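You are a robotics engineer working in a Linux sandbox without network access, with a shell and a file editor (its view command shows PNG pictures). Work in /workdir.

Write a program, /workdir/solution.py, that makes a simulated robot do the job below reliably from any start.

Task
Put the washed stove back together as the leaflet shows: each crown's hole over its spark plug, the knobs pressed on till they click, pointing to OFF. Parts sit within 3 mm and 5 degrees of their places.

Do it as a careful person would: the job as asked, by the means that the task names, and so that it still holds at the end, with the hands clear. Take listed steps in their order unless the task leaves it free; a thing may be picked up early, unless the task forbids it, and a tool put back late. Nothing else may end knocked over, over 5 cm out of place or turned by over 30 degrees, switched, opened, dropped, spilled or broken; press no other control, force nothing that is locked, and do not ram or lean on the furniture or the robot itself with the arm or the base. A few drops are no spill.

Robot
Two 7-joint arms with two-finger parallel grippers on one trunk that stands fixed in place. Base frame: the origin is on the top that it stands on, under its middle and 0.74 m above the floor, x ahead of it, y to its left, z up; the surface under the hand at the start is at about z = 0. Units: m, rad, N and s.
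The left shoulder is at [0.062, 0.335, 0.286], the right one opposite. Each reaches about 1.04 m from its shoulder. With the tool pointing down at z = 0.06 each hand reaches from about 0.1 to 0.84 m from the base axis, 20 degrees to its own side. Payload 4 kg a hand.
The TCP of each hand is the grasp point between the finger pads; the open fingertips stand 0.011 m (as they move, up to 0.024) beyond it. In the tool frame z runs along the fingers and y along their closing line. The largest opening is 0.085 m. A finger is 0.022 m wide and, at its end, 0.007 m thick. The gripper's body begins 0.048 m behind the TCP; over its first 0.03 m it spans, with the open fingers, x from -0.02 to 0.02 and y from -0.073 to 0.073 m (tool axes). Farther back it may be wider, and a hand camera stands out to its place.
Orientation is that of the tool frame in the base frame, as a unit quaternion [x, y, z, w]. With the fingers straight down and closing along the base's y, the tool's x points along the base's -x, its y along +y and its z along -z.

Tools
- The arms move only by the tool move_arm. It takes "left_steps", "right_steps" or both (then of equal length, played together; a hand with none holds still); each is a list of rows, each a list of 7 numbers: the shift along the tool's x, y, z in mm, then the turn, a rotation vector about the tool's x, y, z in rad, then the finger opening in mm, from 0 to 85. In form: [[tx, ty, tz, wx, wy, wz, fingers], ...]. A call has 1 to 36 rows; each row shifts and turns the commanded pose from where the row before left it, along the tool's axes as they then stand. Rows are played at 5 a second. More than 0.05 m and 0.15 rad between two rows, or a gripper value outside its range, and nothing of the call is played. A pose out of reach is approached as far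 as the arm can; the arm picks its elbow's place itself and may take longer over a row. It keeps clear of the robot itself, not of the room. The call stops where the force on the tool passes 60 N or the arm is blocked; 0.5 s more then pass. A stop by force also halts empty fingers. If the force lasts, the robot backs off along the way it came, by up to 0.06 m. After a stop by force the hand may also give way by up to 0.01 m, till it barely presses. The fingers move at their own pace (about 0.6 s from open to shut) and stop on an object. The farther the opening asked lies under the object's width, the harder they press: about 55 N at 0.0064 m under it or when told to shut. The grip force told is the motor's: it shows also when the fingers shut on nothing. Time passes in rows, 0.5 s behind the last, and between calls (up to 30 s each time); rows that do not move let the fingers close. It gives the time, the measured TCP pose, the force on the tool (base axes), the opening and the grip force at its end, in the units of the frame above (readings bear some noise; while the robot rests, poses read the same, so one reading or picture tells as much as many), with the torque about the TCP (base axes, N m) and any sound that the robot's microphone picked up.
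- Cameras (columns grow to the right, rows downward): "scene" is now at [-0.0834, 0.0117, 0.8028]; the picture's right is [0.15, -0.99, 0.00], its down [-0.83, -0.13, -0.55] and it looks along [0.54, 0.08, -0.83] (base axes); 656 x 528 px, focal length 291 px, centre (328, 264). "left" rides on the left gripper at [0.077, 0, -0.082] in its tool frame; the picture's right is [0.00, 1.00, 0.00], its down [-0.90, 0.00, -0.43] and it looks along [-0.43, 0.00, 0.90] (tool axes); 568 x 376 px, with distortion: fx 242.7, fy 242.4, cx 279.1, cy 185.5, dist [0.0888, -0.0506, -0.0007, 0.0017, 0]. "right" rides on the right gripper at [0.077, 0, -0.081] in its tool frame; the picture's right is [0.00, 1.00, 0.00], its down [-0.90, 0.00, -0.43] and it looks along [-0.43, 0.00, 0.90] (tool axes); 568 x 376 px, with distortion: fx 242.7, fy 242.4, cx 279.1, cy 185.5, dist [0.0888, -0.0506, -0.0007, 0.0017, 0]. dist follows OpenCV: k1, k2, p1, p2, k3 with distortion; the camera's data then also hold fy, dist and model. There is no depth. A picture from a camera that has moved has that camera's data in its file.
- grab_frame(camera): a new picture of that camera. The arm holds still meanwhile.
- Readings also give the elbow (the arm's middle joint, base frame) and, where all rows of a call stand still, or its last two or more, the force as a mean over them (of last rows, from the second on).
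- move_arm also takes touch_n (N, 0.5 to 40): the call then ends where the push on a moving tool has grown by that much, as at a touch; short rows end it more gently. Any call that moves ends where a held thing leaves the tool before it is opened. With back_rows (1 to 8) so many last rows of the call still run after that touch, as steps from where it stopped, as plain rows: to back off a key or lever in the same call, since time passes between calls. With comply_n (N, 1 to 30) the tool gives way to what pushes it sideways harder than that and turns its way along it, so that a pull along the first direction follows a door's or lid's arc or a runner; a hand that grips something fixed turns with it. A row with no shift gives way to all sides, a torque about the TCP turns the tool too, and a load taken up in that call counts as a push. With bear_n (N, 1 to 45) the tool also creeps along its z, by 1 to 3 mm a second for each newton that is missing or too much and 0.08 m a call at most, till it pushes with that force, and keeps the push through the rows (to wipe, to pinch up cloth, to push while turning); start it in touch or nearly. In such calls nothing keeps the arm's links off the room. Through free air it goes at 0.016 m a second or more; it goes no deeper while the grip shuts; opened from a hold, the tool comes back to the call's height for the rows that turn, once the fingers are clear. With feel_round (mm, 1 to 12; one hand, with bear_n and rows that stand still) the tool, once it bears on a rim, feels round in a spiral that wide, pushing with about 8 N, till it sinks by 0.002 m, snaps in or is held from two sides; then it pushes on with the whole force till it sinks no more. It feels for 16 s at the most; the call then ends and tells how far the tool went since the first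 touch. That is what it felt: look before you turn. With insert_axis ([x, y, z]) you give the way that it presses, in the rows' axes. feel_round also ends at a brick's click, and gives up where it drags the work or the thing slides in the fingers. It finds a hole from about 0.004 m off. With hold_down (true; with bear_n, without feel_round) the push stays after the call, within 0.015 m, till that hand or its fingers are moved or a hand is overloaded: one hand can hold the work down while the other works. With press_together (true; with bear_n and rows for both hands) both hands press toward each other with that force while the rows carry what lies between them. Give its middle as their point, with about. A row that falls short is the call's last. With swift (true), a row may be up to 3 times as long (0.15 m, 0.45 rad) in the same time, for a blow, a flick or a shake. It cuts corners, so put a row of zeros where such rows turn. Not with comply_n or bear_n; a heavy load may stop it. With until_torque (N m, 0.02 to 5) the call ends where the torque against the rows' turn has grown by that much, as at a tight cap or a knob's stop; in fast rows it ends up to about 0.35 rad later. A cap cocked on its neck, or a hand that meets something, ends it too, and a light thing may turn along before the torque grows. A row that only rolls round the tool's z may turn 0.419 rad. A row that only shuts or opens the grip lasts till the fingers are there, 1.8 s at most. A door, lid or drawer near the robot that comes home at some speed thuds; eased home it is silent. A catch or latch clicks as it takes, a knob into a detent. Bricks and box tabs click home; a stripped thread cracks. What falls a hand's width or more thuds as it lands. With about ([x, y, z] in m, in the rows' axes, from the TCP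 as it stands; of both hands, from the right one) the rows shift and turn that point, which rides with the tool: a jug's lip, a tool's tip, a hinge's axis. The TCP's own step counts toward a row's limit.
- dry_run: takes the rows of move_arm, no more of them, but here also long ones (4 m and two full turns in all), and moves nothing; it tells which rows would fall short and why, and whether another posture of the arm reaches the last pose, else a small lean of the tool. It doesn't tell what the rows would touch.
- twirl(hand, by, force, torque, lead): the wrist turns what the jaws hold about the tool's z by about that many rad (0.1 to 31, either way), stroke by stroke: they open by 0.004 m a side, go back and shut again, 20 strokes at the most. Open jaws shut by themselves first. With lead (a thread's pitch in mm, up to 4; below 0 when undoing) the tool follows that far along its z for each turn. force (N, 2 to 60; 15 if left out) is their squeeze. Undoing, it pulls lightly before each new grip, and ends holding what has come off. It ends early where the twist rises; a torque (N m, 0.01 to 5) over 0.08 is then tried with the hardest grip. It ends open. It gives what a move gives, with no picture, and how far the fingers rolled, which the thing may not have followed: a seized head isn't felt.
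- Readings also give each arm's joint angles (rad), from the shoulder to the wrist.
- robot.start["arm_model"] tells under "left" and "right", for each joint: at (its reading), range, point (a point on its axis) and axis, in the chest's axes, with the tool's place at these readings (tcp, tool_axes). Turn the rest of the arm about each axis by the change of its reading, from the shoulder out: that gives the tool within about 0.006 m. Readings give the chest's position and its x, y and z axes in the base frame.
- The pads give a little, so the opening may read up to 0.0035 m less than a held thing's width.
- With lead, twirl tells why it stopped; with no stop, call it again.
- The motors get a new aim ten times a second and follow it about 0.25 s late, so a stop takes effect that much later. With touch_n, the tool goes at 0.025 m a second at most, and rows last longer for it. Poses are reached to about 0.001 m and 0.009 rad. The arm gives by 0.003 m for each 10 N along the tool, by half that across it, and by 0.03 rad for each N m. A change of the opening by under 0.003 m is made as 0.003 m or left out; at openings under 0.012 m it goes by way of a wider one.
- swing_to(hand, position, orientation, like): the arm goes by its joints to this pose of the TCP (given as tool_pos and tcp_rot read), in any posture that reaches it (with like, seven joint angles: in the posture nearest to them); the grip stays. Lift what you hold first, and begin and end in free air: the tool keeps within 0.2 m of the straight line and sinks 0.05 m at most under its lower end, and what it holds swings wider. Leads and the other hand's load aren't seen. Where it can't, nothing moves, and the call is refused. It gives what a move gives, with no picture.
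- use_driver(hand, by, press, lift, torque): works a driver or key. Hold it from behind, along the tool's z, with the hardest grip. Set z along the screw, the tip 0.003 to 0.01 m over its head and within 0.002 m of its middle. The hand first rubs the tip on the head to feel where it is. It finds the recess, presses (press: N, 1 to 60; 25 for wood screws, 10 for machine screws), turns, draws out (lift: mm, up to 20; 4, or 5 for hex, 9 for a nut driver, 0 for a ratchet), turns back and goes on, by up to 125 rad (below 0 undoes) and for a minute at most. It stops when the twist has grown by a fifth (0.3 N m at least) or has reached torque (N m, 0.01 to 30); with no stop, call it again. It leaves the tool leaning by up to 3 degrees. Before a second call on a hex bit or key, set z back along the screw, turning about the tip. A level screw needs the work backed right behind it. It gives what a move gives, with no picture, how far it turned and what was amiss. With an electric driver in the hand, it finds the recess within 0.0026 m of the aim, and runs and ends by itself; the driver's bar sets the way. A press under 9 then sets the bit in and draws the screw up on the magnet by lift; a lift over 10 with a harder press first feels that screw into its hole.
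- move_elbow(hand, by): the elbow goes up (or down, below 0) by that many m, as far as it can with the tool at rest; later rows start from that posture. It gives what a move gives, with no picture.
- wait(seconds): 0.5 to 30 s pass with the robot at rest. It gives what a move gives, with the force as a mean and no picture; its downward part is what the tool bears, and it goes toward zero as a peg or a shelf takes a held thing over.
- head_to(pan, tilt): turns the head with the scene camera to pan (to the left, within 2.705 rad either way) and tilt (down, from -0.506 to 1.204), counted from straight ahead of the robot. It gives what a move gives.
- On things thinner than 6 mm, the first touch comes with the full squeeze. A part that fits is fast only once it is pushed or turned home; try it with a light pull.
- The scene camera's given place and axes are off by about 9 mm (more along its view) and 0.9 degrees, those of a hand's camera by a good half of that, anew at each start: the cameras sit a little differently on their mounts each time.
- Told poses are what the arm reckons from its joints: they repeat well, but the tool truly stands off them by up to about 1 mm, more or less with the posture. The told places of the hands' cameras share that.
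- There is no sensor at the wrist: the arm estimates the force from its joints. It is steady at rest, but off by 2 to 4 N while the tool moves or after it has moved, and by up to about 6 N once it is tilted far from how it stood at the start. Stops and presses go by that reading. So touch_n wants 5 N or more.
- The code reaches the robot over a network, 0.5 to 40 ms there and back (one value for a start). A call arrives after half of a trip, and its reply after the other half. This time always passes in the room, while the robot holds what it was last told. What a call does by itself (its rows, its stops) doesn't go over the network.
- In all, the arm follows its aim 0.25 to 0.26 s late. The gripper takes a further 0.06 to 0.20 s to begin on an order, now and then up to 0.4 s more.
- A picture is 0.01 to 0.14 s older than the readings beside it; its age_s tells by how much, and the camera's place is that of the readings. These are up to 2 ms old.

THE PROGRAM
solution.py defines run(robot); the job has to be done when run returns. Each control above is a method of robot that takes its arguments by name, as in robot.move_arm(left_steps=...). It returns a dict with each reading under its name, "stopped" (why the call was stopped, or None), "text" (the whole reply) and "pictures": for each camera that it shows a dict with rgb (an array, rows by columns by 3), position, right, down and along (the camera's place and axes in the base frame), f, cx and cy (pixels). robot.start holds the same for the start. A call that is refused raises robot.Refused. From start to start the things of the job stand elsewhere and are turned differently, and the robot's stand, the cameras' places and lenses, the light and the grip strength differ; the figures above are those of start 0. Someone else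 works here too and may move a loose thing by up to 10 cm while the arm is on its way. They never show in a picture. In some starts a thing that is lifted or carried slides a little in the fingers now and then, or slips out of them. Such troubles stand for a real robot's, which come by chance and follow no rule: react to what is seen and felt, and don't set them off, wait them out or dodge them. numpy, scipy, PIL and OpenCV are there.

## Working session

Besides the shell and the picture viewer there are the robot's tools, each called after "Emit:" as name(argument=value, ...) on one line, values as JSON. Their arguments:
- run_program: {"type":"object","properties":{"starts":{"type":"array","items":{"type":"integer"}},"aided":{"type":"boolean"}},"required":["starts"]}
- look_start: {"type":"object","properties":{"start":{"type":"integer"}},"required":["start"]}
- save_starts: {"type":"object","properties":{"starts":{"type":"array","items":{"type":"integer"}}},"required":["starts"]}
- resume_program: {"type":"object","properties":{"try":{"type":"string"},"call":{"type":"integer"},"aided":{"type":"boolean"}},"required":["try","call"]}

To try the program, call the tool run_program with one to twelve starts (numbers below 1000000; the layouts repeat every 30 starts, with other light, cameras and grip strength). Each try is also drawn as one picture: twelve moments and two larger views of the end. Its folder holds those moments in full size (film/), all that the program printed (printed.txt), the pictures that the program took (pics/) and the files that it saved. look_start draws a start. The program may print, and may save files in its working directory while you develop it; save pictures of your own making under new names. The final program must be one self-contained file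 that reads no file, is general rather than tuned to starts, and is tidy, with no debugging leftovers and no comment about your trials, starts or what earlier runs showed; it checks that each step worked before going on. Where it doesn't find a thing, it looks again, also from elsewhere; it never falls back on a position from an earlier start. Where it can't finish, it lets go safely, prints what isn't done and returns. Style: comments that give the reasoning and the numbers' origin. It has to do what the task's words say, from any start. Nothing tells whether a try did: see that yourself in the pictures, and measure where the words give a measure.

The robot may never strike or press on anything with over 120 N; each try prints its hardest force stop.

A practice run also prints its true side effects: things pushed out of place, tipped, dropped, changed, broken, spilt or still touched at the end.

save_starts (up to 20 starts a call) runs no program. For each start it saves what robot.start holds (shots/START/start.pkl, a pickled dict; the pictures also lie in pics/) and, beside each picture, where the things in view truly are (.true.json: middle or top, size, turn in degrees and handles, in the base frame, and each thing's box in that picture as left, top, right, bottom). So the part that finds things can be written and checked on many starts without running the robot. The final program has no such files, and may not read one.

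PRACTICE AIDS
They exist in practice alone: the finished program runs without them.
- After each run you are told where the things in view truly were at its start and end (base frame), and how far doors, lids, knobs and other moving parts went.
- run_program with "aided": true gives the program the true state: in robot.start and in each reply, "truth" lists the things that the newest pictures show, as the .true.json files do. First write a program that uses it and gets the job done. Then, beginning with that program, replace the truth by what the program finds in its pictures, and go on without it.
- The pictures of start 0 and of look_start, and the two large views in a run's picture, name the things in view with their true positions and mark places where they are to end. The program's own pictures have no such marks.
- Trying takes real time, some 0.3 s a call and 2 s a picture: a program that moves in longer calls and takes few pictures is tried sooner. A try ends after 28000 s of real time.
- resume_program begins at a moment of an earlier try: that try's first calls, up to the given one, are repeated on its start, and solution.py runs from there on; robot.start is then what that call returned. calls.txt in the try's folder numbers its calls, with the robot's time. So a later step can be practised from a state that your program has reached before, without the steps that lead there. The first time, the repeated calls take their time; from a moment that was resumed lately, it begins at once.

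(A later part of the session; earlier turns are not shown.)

```bash
cd /workdir; cat src/a_*.py src/b_*.py src/c_*.py
```

```text
"""Puts the washed table stove back together as its leaflet shows.

Order: crowns, ring, caps, trivets, knobs. Everything is found with the two hand cameras, by
fitting the edges of simple shape models to their pictures.

Lengths are in mm. A pose is a 4 x 4 matrix in the base frame unless its name says otherwise.
"""
import contextlib
import copy
import functools
import itertools
from collections import namedtuple
from dataclasses import dataclass

import cv2
import numpy as np
from scipy.linalg import block_diag
from scipy.optimize import least_squares
from scipy.spatial.distance import cdist
from scipy.spatial.transform import Rotation

# ---------------------------------------------------------------------------------- geometry

X, Y, Z = np.eye(3)
DEG = np.pi / 180


def turn(vector):
    """The rotation matrix of a rotation vector."""
    return cv2.Rodrigues(np.array(vector, float))[0]


def rotvec(matrix):
    return Rotation.from_matrix(matrix[:3, :3]).as_rotvec()


def pose(place=(0, 0, 0), axes=np.eye(3)):
    matrix = np.eye(4)
    matrix[:3, :3], matrix[:3, 3] = axes, place
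    return matrix


def spin(axis, angle):
    return pose(axes=turn(axis * angle))


def inverse(at):
    return pose(-at[:3, 3] @ at[:3, :3], at[:3, :3].T)


def carry(at, points):
    """Points of a body's own frame, in the frame where the body has the pose `at`."""
    return np.asarray(points, float) @ at[:3, :3].T + at[:3, 3]


def nudge(at, step):
    """A pose shifted by step[:3] and turned about its own origin by step[3:]."""
    return pose(at[:3, 3] + step[:3], turn(step[3:6]) @ at[:3, :3])


def offset(at, origin):
    """The step that nudge needs to get from `origin` to `at`."""
    return np.r_[at[:3, 3] - origin[:3, 3], rotvec(at[:3, :3] @ origin[:3, :3].T)]


def raised(at, by):
    return pose(Z * by) @ at


def backed(at, by):
    """A tool pose drawn back along its own axis."""
    return at @ pose(-Z * by)


def wrap(angle, period=2 * np.pi):
    return (angle + period / 2) % period - period / 2


def unit(vectors):
    return vectors / (np.linalg.norm(vectors, axis=-1, keepdims=True) + 1e-12)


def apart(a, b):
    """The level distance between two poses."""
    return float(np.hypot(*(a[:2, 3] - b[:2, 3])))


def lean_of(up):
    """The shortest rotation vector that takes the vertical to the direction `up`."""
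    return unit(np.cross(Z, up)) * np.arccos(np.clip(up[2], -1, 1))


def tilt(at):
    return float(np.arccos(np.clip(at[2, 2], -1, 1)))


def levelled(at):
    return pose(at[:3, 3], turn(-lean_of(at[:3, 2])) @ at[:3, :3])


def heading(at):
    flat = levelled(at)
    return float(np.arctan2(flat[1, 0], flat[0, 0]))


def rim(radius, height, count):
    angles = np.arange(count) * 2 * np.pi / count
    return np.c_[radius * np.cos(angles), radius * np.sin(angles), np.full(count, float(height))]


def corners(x, y, z):
    return np.array(list(itertools.product(x, y, z)), float)


# -------------------------------------------------------------------------------- shape models

# How much these count as an edge, going to its bright side: a step up in brightness, one up in
# colourfulness, and the two steps down. Glossy black can glare brighter than what lies round it.
GREY, COLOUR, EITHER = (1, 0, 0, 0), (0, 0.6, 0, 0), (1, 0.4, 0, 0)
GLOSSY, STRIPE, COLOURED_INSIDE = (1, 0.7, 0, 0), (1, 0, 0.7, 0), (0.5, 0, 0, 0.5)


class Shape:
    """A body as the cameras see it: points along its edges, and the convex solids it fills.

    An edge point is either on a crease of a dark body, which shows only while it lies on the
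    body's outline, or on a mark, a step in brightness that shows whenever its face does.
    """

    def __init__(self):
        self.solids = []
        self.points, self.along, self.face, self.other = (np.zeros((0, 3)) for _ in range(4))
        self.mix, self.is_mark = np.zeros((0, 4)), np.zeros(0, bool)

    def _add(self, points, along, face, other, is_mark, mix=GREY):
        """`other` is a crease's second face, or the way to a mark's brighter side."""
        new = np.broadcast_arrays(points, along, face, other)
        old = self.points, self.along, self.face, self.other
        self.points, self.along, self.face, self.other = map(np.vstack, zip(old, new))
        self.mix = np.vstack([self.mix, np.tile(mix, (len(points), 1))])
        self.is_mark = np.r_[self.is_mark, np.full(len(points), is_mark)]

    def _line(self, start, end, spacing, *look):
        count = max(1, round(np.linalg.norm(end - start) / spacing))
        points = start + (np.arange(count)[:, None] + 0.5) / count * (end - start)
        self._add(points, unit(end - start), *look)

    @staticmethod
    def _sides(profile):
        """The outward normals of a counter-clockwise polygon's sides."""
        steps = np.roll(profile, -1, 0) - profile
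        return unit(steps[:, ::-1] * (1, -1))

    def fill(self, profile, centre=(0, 0, 0)):
        """A solid turned about z from a convex, counter-clockwise (radius, height) polygon."""
        spokes = np.stack([rim(radius, height, 24) + centre for radius, height in profile], 1)
        if min(radius for radius, _ in profile) > 0:
            self.solids += list(np.concatenate([spokes, np.roll(spokes, 1, 0)], 1))
        else:
            self.solids.append(spokes.reshape(-1, 3))
        return self

    def turned(self, profile, count, centre=(0, 0, 0), mix=GREY):
        """Such a solid, with its outline."""
        sides, out = self._sides(np.array(profile, float)), rim(1, 0, count)
        for i, (radius, height) in enumerate(profile):
            if radius > 0:
                faces = [out * sides[k, 0] + Z * sides[k, 1] for k in (i - 1, i)]
                self._add(out * radius + Z * height + centre, np.cross(Z, out), *faces, False, mix)
        return self.fill(profile, centre)

    def brim(self, radius, height, count, mix, facing=1):
        """The edge of a round top face whose wall mirrors the table, and so has no clear foot."""
        out = rim(1, 0, count)
        self._add(out * radius + Z * height, np.cross(Z, out), Z, facing * out, False, mix)
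        return self

    def post(self, radius, height, centre, mix):
        """An upright pin, with the outline of its flanks."""
        out = rim(1, 0, 16)
        for before, after in zip(np.roll(out, 1, 0), out):
            foot = centre + unit(before + after) * radius
            self._line(foot, foot + Z * height, 1.5, before, after, False, mix)
        return self.fill([(0, 0), (radius, 0), (radius, height), (0, height)], centre)

    def slab(self, profile, thickness, angle=0.0, spacing=3.0, mix=GREY):
        """A plate cut to a convex, counter-clockwise (x, z) polygon and turned about z."""
        axes = turn(Z * angle)
        plane, across = axes[:, ::2].T, axes[:, 1]
        profile = np.array(profile, float)
        tips, sides, half = profile @ plane, self._sides(profile) @ plane, across * thickness / 2
        for i, tip in enumerate(tips):
            self._line(tip - half, tip + half, spacing, sides[i - 1], sides[i], False, mix)
            for sign in (-1, 1):
                self._line(tips[i - 1] + sign * half, tip + sign * half, spacing,
                           sides[i - 1], sign * across, False, mix)
        self.solids.append(np.vstack([tips - half, tips + half]))
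        return self

    def stroke(self, start, end, bright, angle=0.0, spacing=1.5, mix=GREY):
        """A straight mark on a level face, turned about z."""
        axes = turn(Z * angle)
        self._line(axes @ start, axes @ end, spacing, Z, axes @ bright, True, mix)
        return self

    def circle(self, radius, centre, count, mix=GREY, bright_outside=True):
        """A round mark on a level face."""
        out = rim(1, 0, count)
        self._add(out * radius + centre, np.cross(Z, out), Z, out if bright_outside else -out,
                  True, mix)
        return self


# ------------------------------------------------------------------------------------ the hand

def fingertip(opening):
    """How far the fingertips stand beyond the TCP.

    They swing on 56 mm links: 11 mm beyond it when open, 24 mm when shut.
    """
    return 11 + 56 * (np.sqrt(1 - ((opening / 2 - 5.5) / 56) ** 2) - 0.751)


def finger_solids(opening):
    """Convex solids round both fingers and their links, in the tool frame."""
    inner, tip = opening / 2, fingertip(opening)
    pad = corners((-11, 11), (inner, inner + 7), (tip - 40, tip))
    rib = corners((-9, 9), (inner + 7, inner + 13), (tip - 40, tip - 4))
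    outer_link = np.vstack([corners((-14, 14), (inner + 3, inner + 14), [tip - 38]),
                            corners((-14, 14), (inner + 3, inner + 33), [tip - 45]),
                            corners((-14, 14), (30, 70), [tip - 85])])
    inner_link = np.vstack([corners((-20, 20), (inner + 1, inner + 13), [tip - 42]),
                            corners((-20, 20), (6, 20), [-75])])
    return [solid * (1, side, 1)
            for solid in (pad, rib, outer_link, inner_link) for side in (-1, 1)]


# ------------------------------------------------------------------------------------ pictures

def camera_pose(picture):
    left, _, right = np.linalg.svd(np.array([picture[k] for k in ("right", "down", "along")]).T)
    return pose(np.array(picture["position"]) * 1000, left @ right)


def slopes(layers):
    """The directions in which brightness and colourfulness rise, fading where they barely do."""
    fields = []
    for layer, faint in ((np.log(layers[..., 0] + 15), 0.05), (layers[..., 1].copy(), 0.025)):
        rise = [cv2.Sobel(layer, cv2.CV_32F, *order, scale=1 / 8) for order in ((1, 0), (0, 1))]
        size = cv2.magnitude(*rise) + faint
        fields += [part / size for part in rise]
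    return np.dstack(fields)


def weighed(rises, mix):
    """Rises in brightness and colourfulness, at many places for each edge point, as edges."""
    return np.maximum(rises * mix[:, None, :2], rises * -mix[:, None, 2:]).sum(2)


class View:
    """A hand camera's picture, freed of lens distortion, with the camera's pose."""

    def __init__(self, picture, tool, opening, mount_error):
        self.focal = np.array([picture["f"], picture.get("fy", picture["f"])])
        self.centre = np.array([picture["cx"], picture["cy"]])
        lens = np.diag([*self.focal, 1.0])
        lens[:2, 2] = self.centre
        rgb = np.ascontiguousarray(picture["rgb"], np.uint8)
        maps = cv2.initUndistortRectifyMap(lens, np.array(picture.get("dist", np.zeros(5)), float),
                                           None, lens, rgb.shape[1::-1], cv2.CV_32FC1)
        colour = cv2.remap(rgb.astype(np.float32), *maps, cv2.INTER_CUBIC).clip(0, 255)
        self.colour = cv2.GaussianBlur(colour, (0, 0), 0.6)
        red, green, blue = self.colour.transpose(2, 0, 1)
        self.grey = cv2.cvtColor(self.colour, cv2.COLOR_RGB2GRAY)
        # The teal mats and the wood have colour and the parts have none. That sets a part off
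        # even where it is bare metal, has a highlight or borders on its own shadow.
        tint = np.maximum(green - red, red - blue).clip(0) / (self.grey + 25)
        self.layers = np.dstack([self.grey, cv2.GaussianBlur(tint.clip(0, 0.6), (0, 0), 0.6)])
        self.slopes = slopes(self.layers)
        self.outside = cv2.remap(np.zeros(rgb.shape[:2], np.uint8), *maps, cv2.INTER_NEAREST,
                                 borderValue=1)
        self.outside[[0, -1]] = self.outside[:, [0, -1]] = 1
        self.told, self.tool, self.opening = camera_pose(picture), tool, opening
        self.calibrate(mount_error)

    def calibrate(self, mount_error):
        self.pose = self.told @ mount_error
        fingers = self.silhouette(finger_solids(self.opening), self.tool)
        self.hidden = cv2.dilate(fingers | self.outside, np.ones((5, 5), np.uint8))

    def project(self, points):
        local = (points - self.pose[:3, 3]) @ self.pose[:3, :3]
        return local[..., :2] / np.maximum(local[..., 2:], 1.0) * self.focal + self.centre

    def lift(self, pixel, height):
        """The point at this height that a pixel shows."""
        ray = self.pose[:3, :3] @ np.r_[(pixel - self.centre) / self.focal, 1]
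        return self.pose[:3, 3] + ray * (height - self.pose[2, 3]) / min(ray[2], -1e-3)

    def silhouette(self, solids, at):
        mask = np.zeros(self.grey.shape, np.uint8)
        for solid in solids:
            pixels = (self.project(carry(at, solid)) * 16).clip(-2e5, 2e5).astype(np.int32)
            cv2.fillConvexPoly(mask, cv2.convexHull(pixels), 1, cv2.LINE_8, 4)
        return mask

    def without(self, *bodies):
        """This view less what lies behind these (solids, pose), or is lost against their black."""
        rest = copy.copy(self)
        for solids, at in bodies:
            rest.hidden = rest.hidden | cv2.dilate(self.silhouette(solids, at), None)
        return rest

    def shifted(self, pixels):
        other = copy.copy(self)
        other.centre = self.centre + pixels
        return other

    @staticmethod
    def read(image, pixels, how=cv2.INTER_LINEAR):
        size = pixels.shape[:-1] + image.shape[2:]
        if not pixels.size:
            return np.zeros(size, image.dtype)
        grid = pixels.astype(np.float32).reshape(len(pixels), -1, 2).clip(-1, 9999)
        return cv2.remap(image, grid, None, how, borderMode=cv2.BORDER_REPLICATE).reshape(size)

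    def shows(self, points):
        return self.read(self.hidden, self.project(points), cv2.INTER_NEAREST) == 0

    def edges(self, shape, at):
        """The shape's edge points that this view should show.

        Gives their numbers, their pixels, the picture's direction to their brighter side, and
        how many pixels they move that way for each mm along the base axes.
        """
        axes = at[:3, :3]
        rays = unit(shape.points - carry(inverse(at), self.pose[:3, 3]))
        first, second = (rays * shape.face).sum(1), (rays * shape.other).sum(1)
        index = np.flatnonzero(np.where(shape.is_mark, first < -0.3, first * second < 0))
        is_mark, points = shape.is_mark[index], carry(at, shape.points[index])
        bright = shape.other[index] + shape.face[index] * ~is_mark[:, None]
        across = np.cross(shape.along[index], rays[index])
        across *= np.sign((across * bright).sum(1))[:, None]
        across = across @ axes.T
        normals = (across @ self.pose[:3, :2]) / self.focal
        length = np.linalg.norm(normals, axis=1, keepdims=True) + 1e-12
        normals /= length
        depth = np.maximum((points - self.pose[:3, 3]) @ self.pose[:3, 2:3], 1.0)
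        gain, pixels = across / length / depth, self.project(points)
        beside = pixels + 2 * normals
        keep = self.shows(points) & (self.read(self.hidden, beside, cv2.INTER_NEAREST) == 0)
        if not is_mark.all():
            body = self.silhouette(shape.solids, at)
            keep &= is_mark | (self.read(body, beside, cv2.INTER_NEAREST) == 0)
        return index[keep], pixels[keep], normals[keep], gain[keep]

    def steps(self, mix, pixels, normals, reach):
        """Along each normal: how far off the likeliest step is, and its contrast."""
        marks = np.arange(-reach - 1.5, reach + 1.6, 0.5)
        lines = self.read(self.layers, pixels[:, None] + marks[:, None] * normals[:, None])
        lines[..., 0] /= 2 * lines[..., 0].mean(1, keepdims=True) + 30
        rise = weighed(lines[:, 4:] - lines[:, :-4], mix)
        before, here, after = rise[:, :-2], rise[:, 1:-1], rise[:, 2:]
        marks = marks[3:-3]
        contrast = here * (here >= before) * (here >= after)
        best = np.argmax(contrast * np.exp(-(marks / reach) ** 2), 1)
        pick = np.arange(len(best)), best
        bend = np.minimum(before[pick] - 2 * here[pick] + after[pick], -1e-6)
        return marks[best] + (0.25 * (before - after)[pick] / bend).clip(-0.5, 0.5), contrast[pick]


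def firmness(shift, turns, axes=np.eye(3), pivot=(0, 0, 0)):
    """The weight matrix of a belief that a pose is right to these mm and degrees.

    They count along and about `axes`, at the point that lies `pivot` from the pose's origin.
    """
    frame = np.kron(np.eye(2), axes.T)
    frame[:3, 3:] = axes.T @ np.cross(np.eye(3), pivot).T
    spread = np.r_[np.broadcast_to(shift, 3), np.broadcast_to(turns, 3) * DEG]
    return frame.T @ np.diag(spread ** -2.0) @ frame


class Fit:
    """The pose in which a shape's edges best meet the edges in some views.

    `score` is the share of the expected edge points that has a clear edge within about a pixel,
    and `weight` tells how firmly the pictures alone hold each direction of the pose. The arm
    sways by half a millimetre, so all views but the first may shift a little to agree with it.
    """

    BLEED = 0.35    # px that a bright side bleeds over an edge, from blur under the camera's gamma
    FAINT = 0.06    # the contrast below which a step may be grain or a soft shadow
    SWAY = 0.5      # px

    def __init__(self, shape, views, start, belief, prior=None, reaches=(6, 4, 3, 2, 2)):
        # The unknowns besides the pose: the bleed's error, then two shifts for each view.
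        extras = np.zeros(1 + 2 * len(views))
        spread = np.r_[0.1, 1e-3, 1e-3, np.full(len(extras) - 3, self.SWAY)]
        hold, prior = block_diag(belief, np.diag(spread ** -2)), start if prior is None else prior
        self.pose, self.views = start, views
        for reach in reaches:
            slopes, errors, trust = [], [], []
            for view, own in zip(self.views, np.eye(len(views))):
                index, pixels, normals, gain = view.edges(shape, self.pose)
                found, contrast = view.steps(shape.mix[index], pixels, normals, reach)
                lever = np.cross(shape.points[index] @ self.pose[:3, :3].T, gain)
                slopes.append(np.c_[gain, lever, -np.ones(len(gain)), np.kron(own, normals)])
                errors.append(found + self.BLEED + extras[0])
                trust.append((contrast / self.FAINT - 0.5).clip(0, 1))
            slopes, errors, trust = map(np.concatenate, (slopes, errors, trust))
            pull, miss = hold @ np.r_[offset(prior, self.pose), -extras], errors
            for softness in (0.6, 0.4, 0.3):
                weighted = slopes.T * trust / (1 + (miss / (softness * reach)) ** 2) ** 2
                step = np.linalg.solve(weighted @ slopes + hold, weighted @ errors + pull)
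                miss = errors - slopes @ step
            self.pose, extras = nudge(self.pose, step), extras + step[6:]
            self.views = [view.shifted(by) for view, by in zip(views, extras[1:].reshape(-1, 2))]
        self.weight = (weighted @ slopes)[:6, :6]
        self.count = len(miss)
        self.score = float((trust * np.exp(-miss ** 2 / 1.5)).sum() / max(self.count, 12))
```

```bash
cd /workdir; cat src/d_*.py src/e_*.py
```

```text
# ------------------------------------------------------------------------ the stove and its parts
#
# All sizes were measured by triangulation from close pictures. A part's frame has its origin
# under its middle and z up; x points to a crown's hole, along a trivet's prong, or the way a
# knob points. The stove's frame has its origin on the top plate under the small burner, with x
# to its back, which is also where OFF is.

PLATE_HEIGHT = 64.7
MAT_HEIGHT, RAIL_HEIGHT = 8.0, 17.0     # the mats, and the rails and stands on them
STEM_X, DOT_X = -128.0, -101.5

Burner = namedtuple("Burner", "y bowl cup_outer cup_inner plug_angle")
BURNERS = {"large": Burner(132.0, 64.9, 22.4, 18.1, -50 * DEG),
           "small": Burner(0.0, 39.8, 14.4, 10.1, 40 * DEG),
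           "medium": Burner(-121.0, 51.9, 17.4, 13.0, -20 * DEG)}

# A way to hold a part: the point between the pads, the angles about z that the tool's x may
# have, the width there, how far the tips should reach past that point, and the lowest height
# on the part that they may come to. `cost` ranks the less firm grips behind the others.
Grip = namedtuple("Grip", "point angles width depth lowest cost", defaults=(-np.inf, 0))
ANY_ANGLE = np.arange(24) * 15 * DEG


@dataclass(eq=False)
class Kind:
    family: str
    size: str
    shape: Shape            # for measuring
    radius: float
    circles: list           # (radius, height, +1 if dark inside): what the search looks for first
    grips: list             # from above
    any_way_grips: list     # from any side, for a part that has fallen over
    period: float           # the turn after which it is the same again; 0 if it is round
    seat: float = 0.0       # its height over the top plate when it is in place
    rough: Shape = None     # for telling it from afar, where `shape` is too fine for that
    pitch: float = 0.0      # the turn after which it only looks nearly the same
    hover: float = 30.0     # from this high over its seat it touches nothing, even if it has slid

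    def __post_init__(self):
        self.name = f"{self.size} {self.family}".strip()
        self.rough = self.rough or self.shape
        self.hull = np.vstack(self.shape.solids)
        self.is_bare = self.family == "crown"       # bare metal; all other parts are black

    def underside(self, at):
        """The height of the part's lowest point."""
        return carry(at, self.hull)[:, 2].min()


def make_stove():
    shape = Shape()
    for burner in BURNERS.values():
        bowl, cup = burner.bowl, (0, burner.y, 17.3)
        shape.turned([(0, 0), (bowl, 0), (bowl, 2.8), (0, 9)], 80, Y * burner.y)
        shape.circle(burner.cup_inner, cup, 24)
        shape.circle(burner.cup_outer, cup, 24, bright_outside=False)
        shape.circle(1.7, (DOT_X, burner.y, 0), 16, COLOURED_INSIDE)
        shape.post(3.1, 11, np.array([STEM_X, burner.y, 3]), COLOURED_INSIDE)
    return Kind("stove", "", shape, 205, [(BURNERS["small"].bowl, 2, 1)], [], [], 2 * np.pi)


def make_crown(size, radius, top, teeth, frame_radius, bore, tube_top=None):
    """Teeth round the rim, two lugs, and two bars that frame the hole for the spark plug."""
    shape, outer, pitch = Shape(), radius - 1.3, 2 * np.pi / teeth
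    for tooth in range(2, teeth - 1):
        for side in (-1, 1):
            shape.stroke((outer - 3.5, -side, top), (outer - 0.5, -side, top), -side * Y,
                         (tooth + side / 2) * pitch)
        if abs(abs(wrap(tooth * pitch)) - 120 * DEG) * outer > 3.5:
            shape.stroke((outer - 4, -1, top), (outer - 4, 1, top), X, tooth * pitch)
    for sign, side in itertools.product((-1, 1), repeat=2):
        shape.stroke((outer - 10, side * 1.5, top), (outer - 4, side * 1.5, top), -side * Y,
                     sign * 120 * DEG, 1.0)
        shape.stroke((frame_radius, side * 0.7, top), (outer - 2 - 2 * side * sign, side * 0.7, top),
                     -side * Y, sign * np.arcsin(5.7 / outer), 1.0)
    mouth = Z * (tube_top - 4 if tube_top else top - 2)
    shape.circle(bore, mouth, 24)
    shape.fill([(0, 0), (bore + 5, 0), (radius, top - 12), (radius, top), (0, top)])
    rough = Shape().brim(outer + 0.1, top, 64, COLOUR).circle(bore, mouth, 20)
    rough.fill([(0, 0), (bore + 5, 0), (outer, top - 12), (outer, top), (0, top)])
    if tube_top:    # too wide for the fingers, so it is held by the tube in its middle
        shape.fill([(0, top), (13, top), (13, tube_top), (0, tube_top)])
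        grip = Grip((0, 0, tube_top - 6), ANY_ANGLE, 26.5, 5, tube_top - 12)
    else:
        grip = Grip((0, 0, top - 8), ANY_ANGLE, 2 * radius, 6, 4)
    return Kind("crown", size, shape, radius, [(outer, top, 1)], [grip], [grip], 2 * np.pi, 7.0,
                rough, pitch)


def make_ring():
    """A flat ring, held across its band."""
    shape = Shape().brim(53, 6, 90, GLOSSY).brim(32.8, 6, 60, GLOSSY, -1)
    shape.fill([(33, 1), (53, 1), (53, 6), (33, 6)])
    grips = [Grip((0, side * 42.5, 4), [0], 21.1, 4, -1) for side in (-1, 1)]
    return Kind("ring", "", shape, 53, [(53, 6, 1), (32.8, 6, -1)], grips, grips, 0, 30.2)


def make_cap(size, radius, seat):
    shape = Shape().turned([(0, 1.2), (radius, 1.2), (radius - 0.5, 4.9), (0, 6.5)], 48)
    grip = Grip((0, 0, 3), [0], 2 * radius, 5, -4.5)
    return Kind("cap", size, shape, radius, [(radius, 3, 1)], [grip], [grip], 0, seat)


def make_trivet(size, radius, tip):
    """A ring with four prongs; it is held by a prong's bar, with the camera over its middle."""
    shape = Shape().turned([(radius - 6.7, 0), (radius + 0.2, 0), (radius + 0.2, 7.3),
                            (radius - 6.7, 7.3)], 72)
    bend, corner = (radius - 7.6, 47), (radius, 54.3)
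    leg = [(radius - 6.5, 7.3), (radius, 7.3), corner, bend]
    bar = [(tip + 4, 49.3), bend, corner, (radius - 3.7, 58), (tip, 58), (tip, 53.5)]
    grips = []
    for angle in np.arange(4) * np.pi / 2:
        shape.slab(leg, 6.9, angle, 4).slab(bar, 6.9, angle, 4)
        point = turn(Z * angle) @ (tip + 17, 0, 53)
        grips += [Grip(point, [angle + np.pi], 6.9, 11, 35), Grip(point, [angle], 6.9, 11, 35, 2)]
    by_ring = [Grip(turn(Z * angle) @ (radius - 3.3, 0, 3.6), angle + np.pi * np.array([0.5, 1.5]), 6.9, 6)
               for angle in np.arange(1, 8, 2) * np.pi / 4]
    return Kind("trivet", size, shape, radius, [(radius, 4, 1), (radius - 7, 4, -1)], grips,
                by_ring, np.pi / 2, 0.2, hover=45)


def make_knob():
    """A disc with a fin on it; the white stripe on the fin is its pointer."""
    shape = Shape().turned([(0, 0), (18.1, 0), (18.1, 8.2), (0, 8.2)], 36, mix=GLOSSY)
    fin = [(-17.4, 8.2), (17.4, 8.2), (16.9, 25.5), (15.6, 26.8), (-15.6, 26.8), (-16.9, 25.5)]
    shape.slab(fin, 11.0, mix=GLOSSY)
    for side, end in ((-1, 3.0), (1, 15.5)):
        shape.stroke((3, side * 1.2, 26.8), (15.5, side * 1.2, 26.8), -side * Y, mix=STRIPE)
        shape.stroke((end, -1.2, 26.8), (end, 1.2, 26.8), -side * X, mix=STRIPE)
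    grips = [Grip((0, 0, 18), [0, np.pi], 12.5, 8, 9.5),
             Grip((0, 0, 18), [-np.pi / 2, np.pi / 2], 34, 8, 9.5, 1.5)]
    by_disc = [Grip((0, 0, 6), ANY_ANGLE, 36, 6)]
    return Kind("knob", "", shape, 18, [(18, 6, 1)], grips, by_disc, 2 * np.pi, 3.0, pitch=np.pi)


STOVE = make_stove()
CROWNS = {"large": make_crown("large", 50, 21.7, 58, 32, 7.4, tube_top=38),
          "small": make_crown("small", 23.6, 21.7, 26, 9.7, 4.6),
          "medium": make_crown("medium", 27.5, 23.7, 32, 11.5, 5.7)}
RING = make_ring()
CAPS = {"large": make_cap("centre", 16.6, 43.6),
        "small": make_cap("small", 27, 26.8),
        "medium": make_cap("medium", 30, 29.3)}
TRIVETS = {"large": make_trivet("large", 73, 27),
           "small": make_trivet("small", 48, 17),
           "medium": make_trivet("medium", 60, 22)}
KNOB = make_knob()
KINDS = [*CROWNS.values(), RING, *CAPS.values(), *TRIVETS.values(), KNOB]


# ------------------------------------------------------------------------------- finding things

Sighting = namedtuple("Sighting", "kind pose score view")

SURE = 0.6          # a true match scores 0.7 to 0.95; a wrong shape on a part stays under this
FALLEN = 25 * DEG   # a part that leans more than this has to be stood up before it is fitted


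def slide(view, shape, start, spread):
    """Slides a pose level, by up to `spread` px, to where its edges run with the picture's."""
    index, pixels, normals, _ = view.edges(shape, start)
    if len(index) < 12:
        return 0.0, start
    line = np.arange(-spread, spread + 0.1, max(1.0, spread / 5))
    shifts = np.array(list(itertools.product(line, line)))
    rises = view.read(view.slopes, pixels[:, None] + shifts)
    rises = (rises.reshape(len(index), -1, 2) @ normals[..., None]).reshape(len(index), -1, 2)
    agreement = weighed(rises, shape.mix[index]).clip(0, 1).mean(0)
    best = np.argmax(agreement)
    middle = carry(start, shape.points[index].mean(0))
    moved = view.lift(view.project(middle) + shifts[best], middle[2])
    return agreement[best], pose(moved - middle) @ start


def match(view, shape, starts, belief, spread=4, tries=1):
    """The best fit from the few most promising of many starting poses."""
    ranked = sorted((slide(view, shape, start, spread) for start in starts), key=lambda r: -r[0])
    fits = [Fit(shape, [view], start, belief, reaches=(4, 3, 2, 2)) for _, start in ranked[:tries]]
    return max(fits, key=lambda fit: fit.score)


def evidence(views, shape, at):
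    """How many of a shape's edge points lie on an edge just as it stands, less those that don't."""
    total = 0.0
    for view in views:
        index, pixels, normals, _ = view.edges(shape, at)
        found, contrast = view.steps(shape.mix[index], pixels, normals, 1.5)
        total += ((contrast / Fit.FAINT / 2).clip(0, 1) * np.exp(-(found + Fit.BLEED) ** 2) - 0.5).sum()
    return total


def true_turn(views, kind, at):
    """Of the turns in which a crown or a knob looks nearly alike, the right one and its lead."""
    options = [at @ spin(Z, angle) for angle in np.arange(0, 2 * np.pi - 1e-3, kind.pitch)]
    marks = np.array([evidence(views, kind.shape, option) for option in options])
    second, best = np.argsort(marks)[-2:]
    return options[best], marks[best] - marks[second]


def circle_peaks(view, kinds, floor, around, reach):
    """For each kind, the places on a level floor where the picture shows circles of its size."""
    eye = view.pose[:3, 3]
    cell = float(np.clip((eye[2] - floor) / 250, 1.0, 1.7))
    line = np.arange(-reach, reach, cell, dtype=np.float32)
    plan = np.stack(np.meshgrid(line + around[0], line + around[1], [floor]), -1)[:, :, 0]
    pixels = view.project(plan)
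    # Beyond 60 degrees from the vertical, a part hides too much of itself.
    shown = view.read(view.hidden, pixels, cv2.INTER_NEAREST) == 0
    shown &= np.hypot(plan[..., 0] - eye[0], plan[..., 1] - eye[1]) < 1.75 * (eye[2] - floor)
    left, top, width, height = cv2.boundingRect(shown.astype(np.uint8))
    if min(width, height) < 20:
        return []
    box = np.s_[top:top + height, left:left + width]
    rises = slopes(view.read(view.layers, pixels[box])) * shown[box][..., None]
    dark, bare = rises[..., :2] + 0.3 * rises[..., 2:], rises[..., 2:] + 0.3 * rises[..., :2]
    peaks = []
    for kind in kinds:
        grow = (eye[2] - floor) / (eye[2] - floor - kind.circles[0][1])
        size = int(kind.circles[0][0] * grow / cell) + 5
        across = np.stack(np.meshgrid(*[np.arange(-size, size + 1.0)] * 2), -1)
        band = sum(sign * np.exp(-((np.linalg.norm(across, axis=2) - radius * grow / cell) / 1.5) ** 2)
                   for radius, _, sign in kind.circles)
        kernel = (unit(across) * band[..., None] / abs(band).sum()).astype(np.float32)
        field = bare if kind.is_bare else dark
        votes = sum(cv2.filter2D(field[..., i], -1, kernel[..., i], borderType=cv2.BORDER_CONSTANT)
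                    for i in (0, 1))
        for _ in range(6 if kind is KNOB else 2):
            _, vote, _, (column, row) = cv2.minMaxLoc(votes)
            if vote < 0.22:
                break
            cv2.circle(votes, (column, row), int(0.8 * size), 0, -1)
            place = plan[box][row, column].astype(float)
            place[:2] = eye[:2] + (place[:2] - eye[:2]) / grow
            peaks.append((kind, place))
    return peaks


def judged(view, kind, fit):
    score = fit.score * min(1, fit.count / 30)
    return Sighting(kind, fit.pose, score - (doubt(view, kind, fit.pose) if score > 0.5 else 0), view)


def confirm(view, kind, at):
    """Looks for a part just where it is thought to be."""
    return judged(view, kind, Fit(kind.rough, [view], at, firmness(3, (2, 2, 8))))


def follow(view, old, kinds):
    """An earlier sighting as a new view shows it, or None if nothing is there now.

    In one view a small part looks like a larger one farther off. So each like kind is tried at
    its own distance along the old line of sight; only the true one is where the new view has it.
    """
    eye, options = old.view.pose[:3, 3], []
    for kind in kinds:
        ratio = kind.radius / old.kind.radius
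        if kind.family == old.kind.family and 0.8 < ratio < 1.25:
            at = pose(eye + (old.pose[:3, 3] - eye) * ratio, old.pose[:3, :3])
            new = confirm(view, kind, at)
            moved = np.linalg.norm(offset(new.pose, at)[:3])
            if new.score > 0.5 and moved < 8:
                options.append((new.score - moved / 50, new))
    return max(options, key=lambda option: option[0])[1] if options else None


def recognise(view, kind, place):
    """Fits a kind at a place, whichever way it is turned, and tipped if it may be on an edge."""
    shape = kind.rough
    angles = [0] if kind.is_bare or not kind.period else np.arange(0, kind.period, 15 * DEG)
    starts = [pose(place, turn(Z * angle)) for angle in angles]
    fit = match(view, shape, starts, firmness((10, 10, 4), (2, 2, 20)), tries=min(2, len(starts)))
    # One side on a mat's edge tips a part by about that edge's height over its width.
    if 0.3 < fit.score < 0.85:
        slant = np.arctan(MAT_HEIGHT / (1.25 * kind.radius))
        starts = [nudge(start, np.r_[0, 0, 0, axis * slant])
                  for start in (starts[::2] if kind is KNOB else [levelled(fit.pose)])
                  for axis in rim(1, 0, 6)]
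        tipped = match(view, shape, starts, firmness((10, 10, 4), (8, 8, 20)), tries=3)
        if tipped.score > fit.score + (0.12 if kind.is_bare else 0.05):
            fit = tipped
    return judged(view, kind, fit)


def shade(view, kind, at):
    """How bright most of a part is against the brighter things round it."""
    body = view.silhouette(kind.shape.solids, at)
    inside, around = (view.grey[(mask > 0) & (view.hidden == 0)] for mask in
                      (body, cv2.dilate(body, np.ones((15, 15), np.uint8)) - body))
    if min(len(inside), len(around)) < 10:
        return 0.0
    return float(np.median(inside) / (np.percentile(around, 75) + 1))


def doubt(view, kind, at):
    """What speaks against a sighting though its edges fit.

    A wrong size fits only at a height where nothing lies. Crowns are bare metal, and all else
    is black.
    """
    height = kind.underside(at)
    low, high = (0, RAIL_HEIGHT) if height < 45 else (PLATE_HEIGHT, PLATE_HEIGHT + 60)
    misplaced = max(low - 3 - height, height - high - 2, 0)
    miscoloured = max((0.45 - shade(view, kind, at)) * (1 if kind.is_bare else -1), 0)
    return 0.03 * misplaced + min(miscoloured, 0.1 if kind is KNOB else 0.2)


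def scan(view, kinds, floors, around, reach):
    """The parts that a view shows. Edges that a surer one explains don't count for another."""
    found = [recognise(view, kind, place)
             for floor in floors for kind, place in circle_peaks(view, kinds, floor, around, reach)]
    kept, rest = [], view
    for sighting in sorted(found, key=lambda s: -s.score - s.kind.radius / 1000):
        if sighting.score > 0.5 and confirm(rest, sighting.kind, sighting.pose).score > 0.5:
            kept.append(sighting)
            rest = rest.without((sighting.kind.shape.solids, sighting.pose))
    return kept


def measure(kind, views, start):
    """A part's pose from close views. It is taken to lie level unless it clearly doesn't."""
    free = firmness((6, 6, 3), (8, 8, 10))
    fit = Fit(kind.rough, views, start, free)
    if tilt(fit.pose) > FALLEN:
        return fit
    if kind.is_bare:
        starts = [fit.pose @ spin(Z, kind.pitch * share) for share in (0, 0.25, 0.5, 0.75)]
        fit = max((Fit(kind.shape, fit.views, at, free, reaches=(3, 2, 2)) for at in starts),
                  key=lambda fit: fit.score)
    start = true_turn(fit.views, kind, fit.pose)[0] if kind.pitch else fit.pose
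    fit = Fit(kind.shape, fit.views, start, free, reaches=(2, 2))
    level = Fit(kind.shape, fit.views, levelled(fit.pose), firmness((6, 6, 3), (0.05, 0.05, 10)),
                reaches=(2, 2, 2))
    # A cap is so flat that a highlight on its edge passes for a lean of several degrees.
    margin = 0.15 if kind.family == "cap" else 0.02
    return level if tilt(fit.pose) < 2.5 * DEG or level.score > fit.score - margin else fit


def find_stove(view):
    best = None
    for _, place in circle_peaks(view, [STOVE], PLATE_HEIGHT, view.pose[:2, 3], 400):
        starts = [pose(place, turn(Z * angle * DEG)) for angle in range(-24, 25, 3)]
        fit = match(view, STOVE.shape, starts, firmness(20, 3), spread=8)
        fit = Fit(STOVE.shape, [view], fit.pose, firmness(20, 3))
        if fit.score > SURE and fit.count > 150 and (best is None or fit.score > best.score):
            best = fit
    return best


def calibrate(sights):
    """A camera's error on its mount and the stove's pose, from (view, fit) pairs of the stove.

    Seen from different sides, the stove stays in one place only with the right mount. Each view
    counts by how firmly it holds the stove, less the arm's own error of 0.3 mm and 0.06 degrees.
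    """
    flat = levelled(sights[0][1].pose)
    flat[2, 3] = PLATE_HEIGHT
    slack = np.linalg.inv(firmness(0.3, 0.06))
    terms = [(view.told, inverse(view.pose) @ fit.pose,
              np.linalg.cholesky(np.linalg.inv(np.linalg.inv(fit.weight) + slack)).T)
             for view, fit in sights]
    # The mounts are off by some 6 mm and 0.6 degrees; the stove stands level on the table.
    spread = np.r_[6, 6, 6, [0.6 * DEG] * 3, 100, 100, 0.4, 0.15 * DEG, 0.15 * DEG, 1]

    def misses(steps):
        mount, stove = nudge(np.eye(4), steps[:6]), nudge(flat, steps[6:])
        return np.concatenate([steps / spread] + [root @ offset(told @ mount @ seen, stove)
                                                  for told, seen, root in terms])

    steps = least_squares(misses, np.zeros(12), x_scale=spread).x
    return nudge(np.eye(4), steps[:6]), nudge(flat, steps[6:])
```

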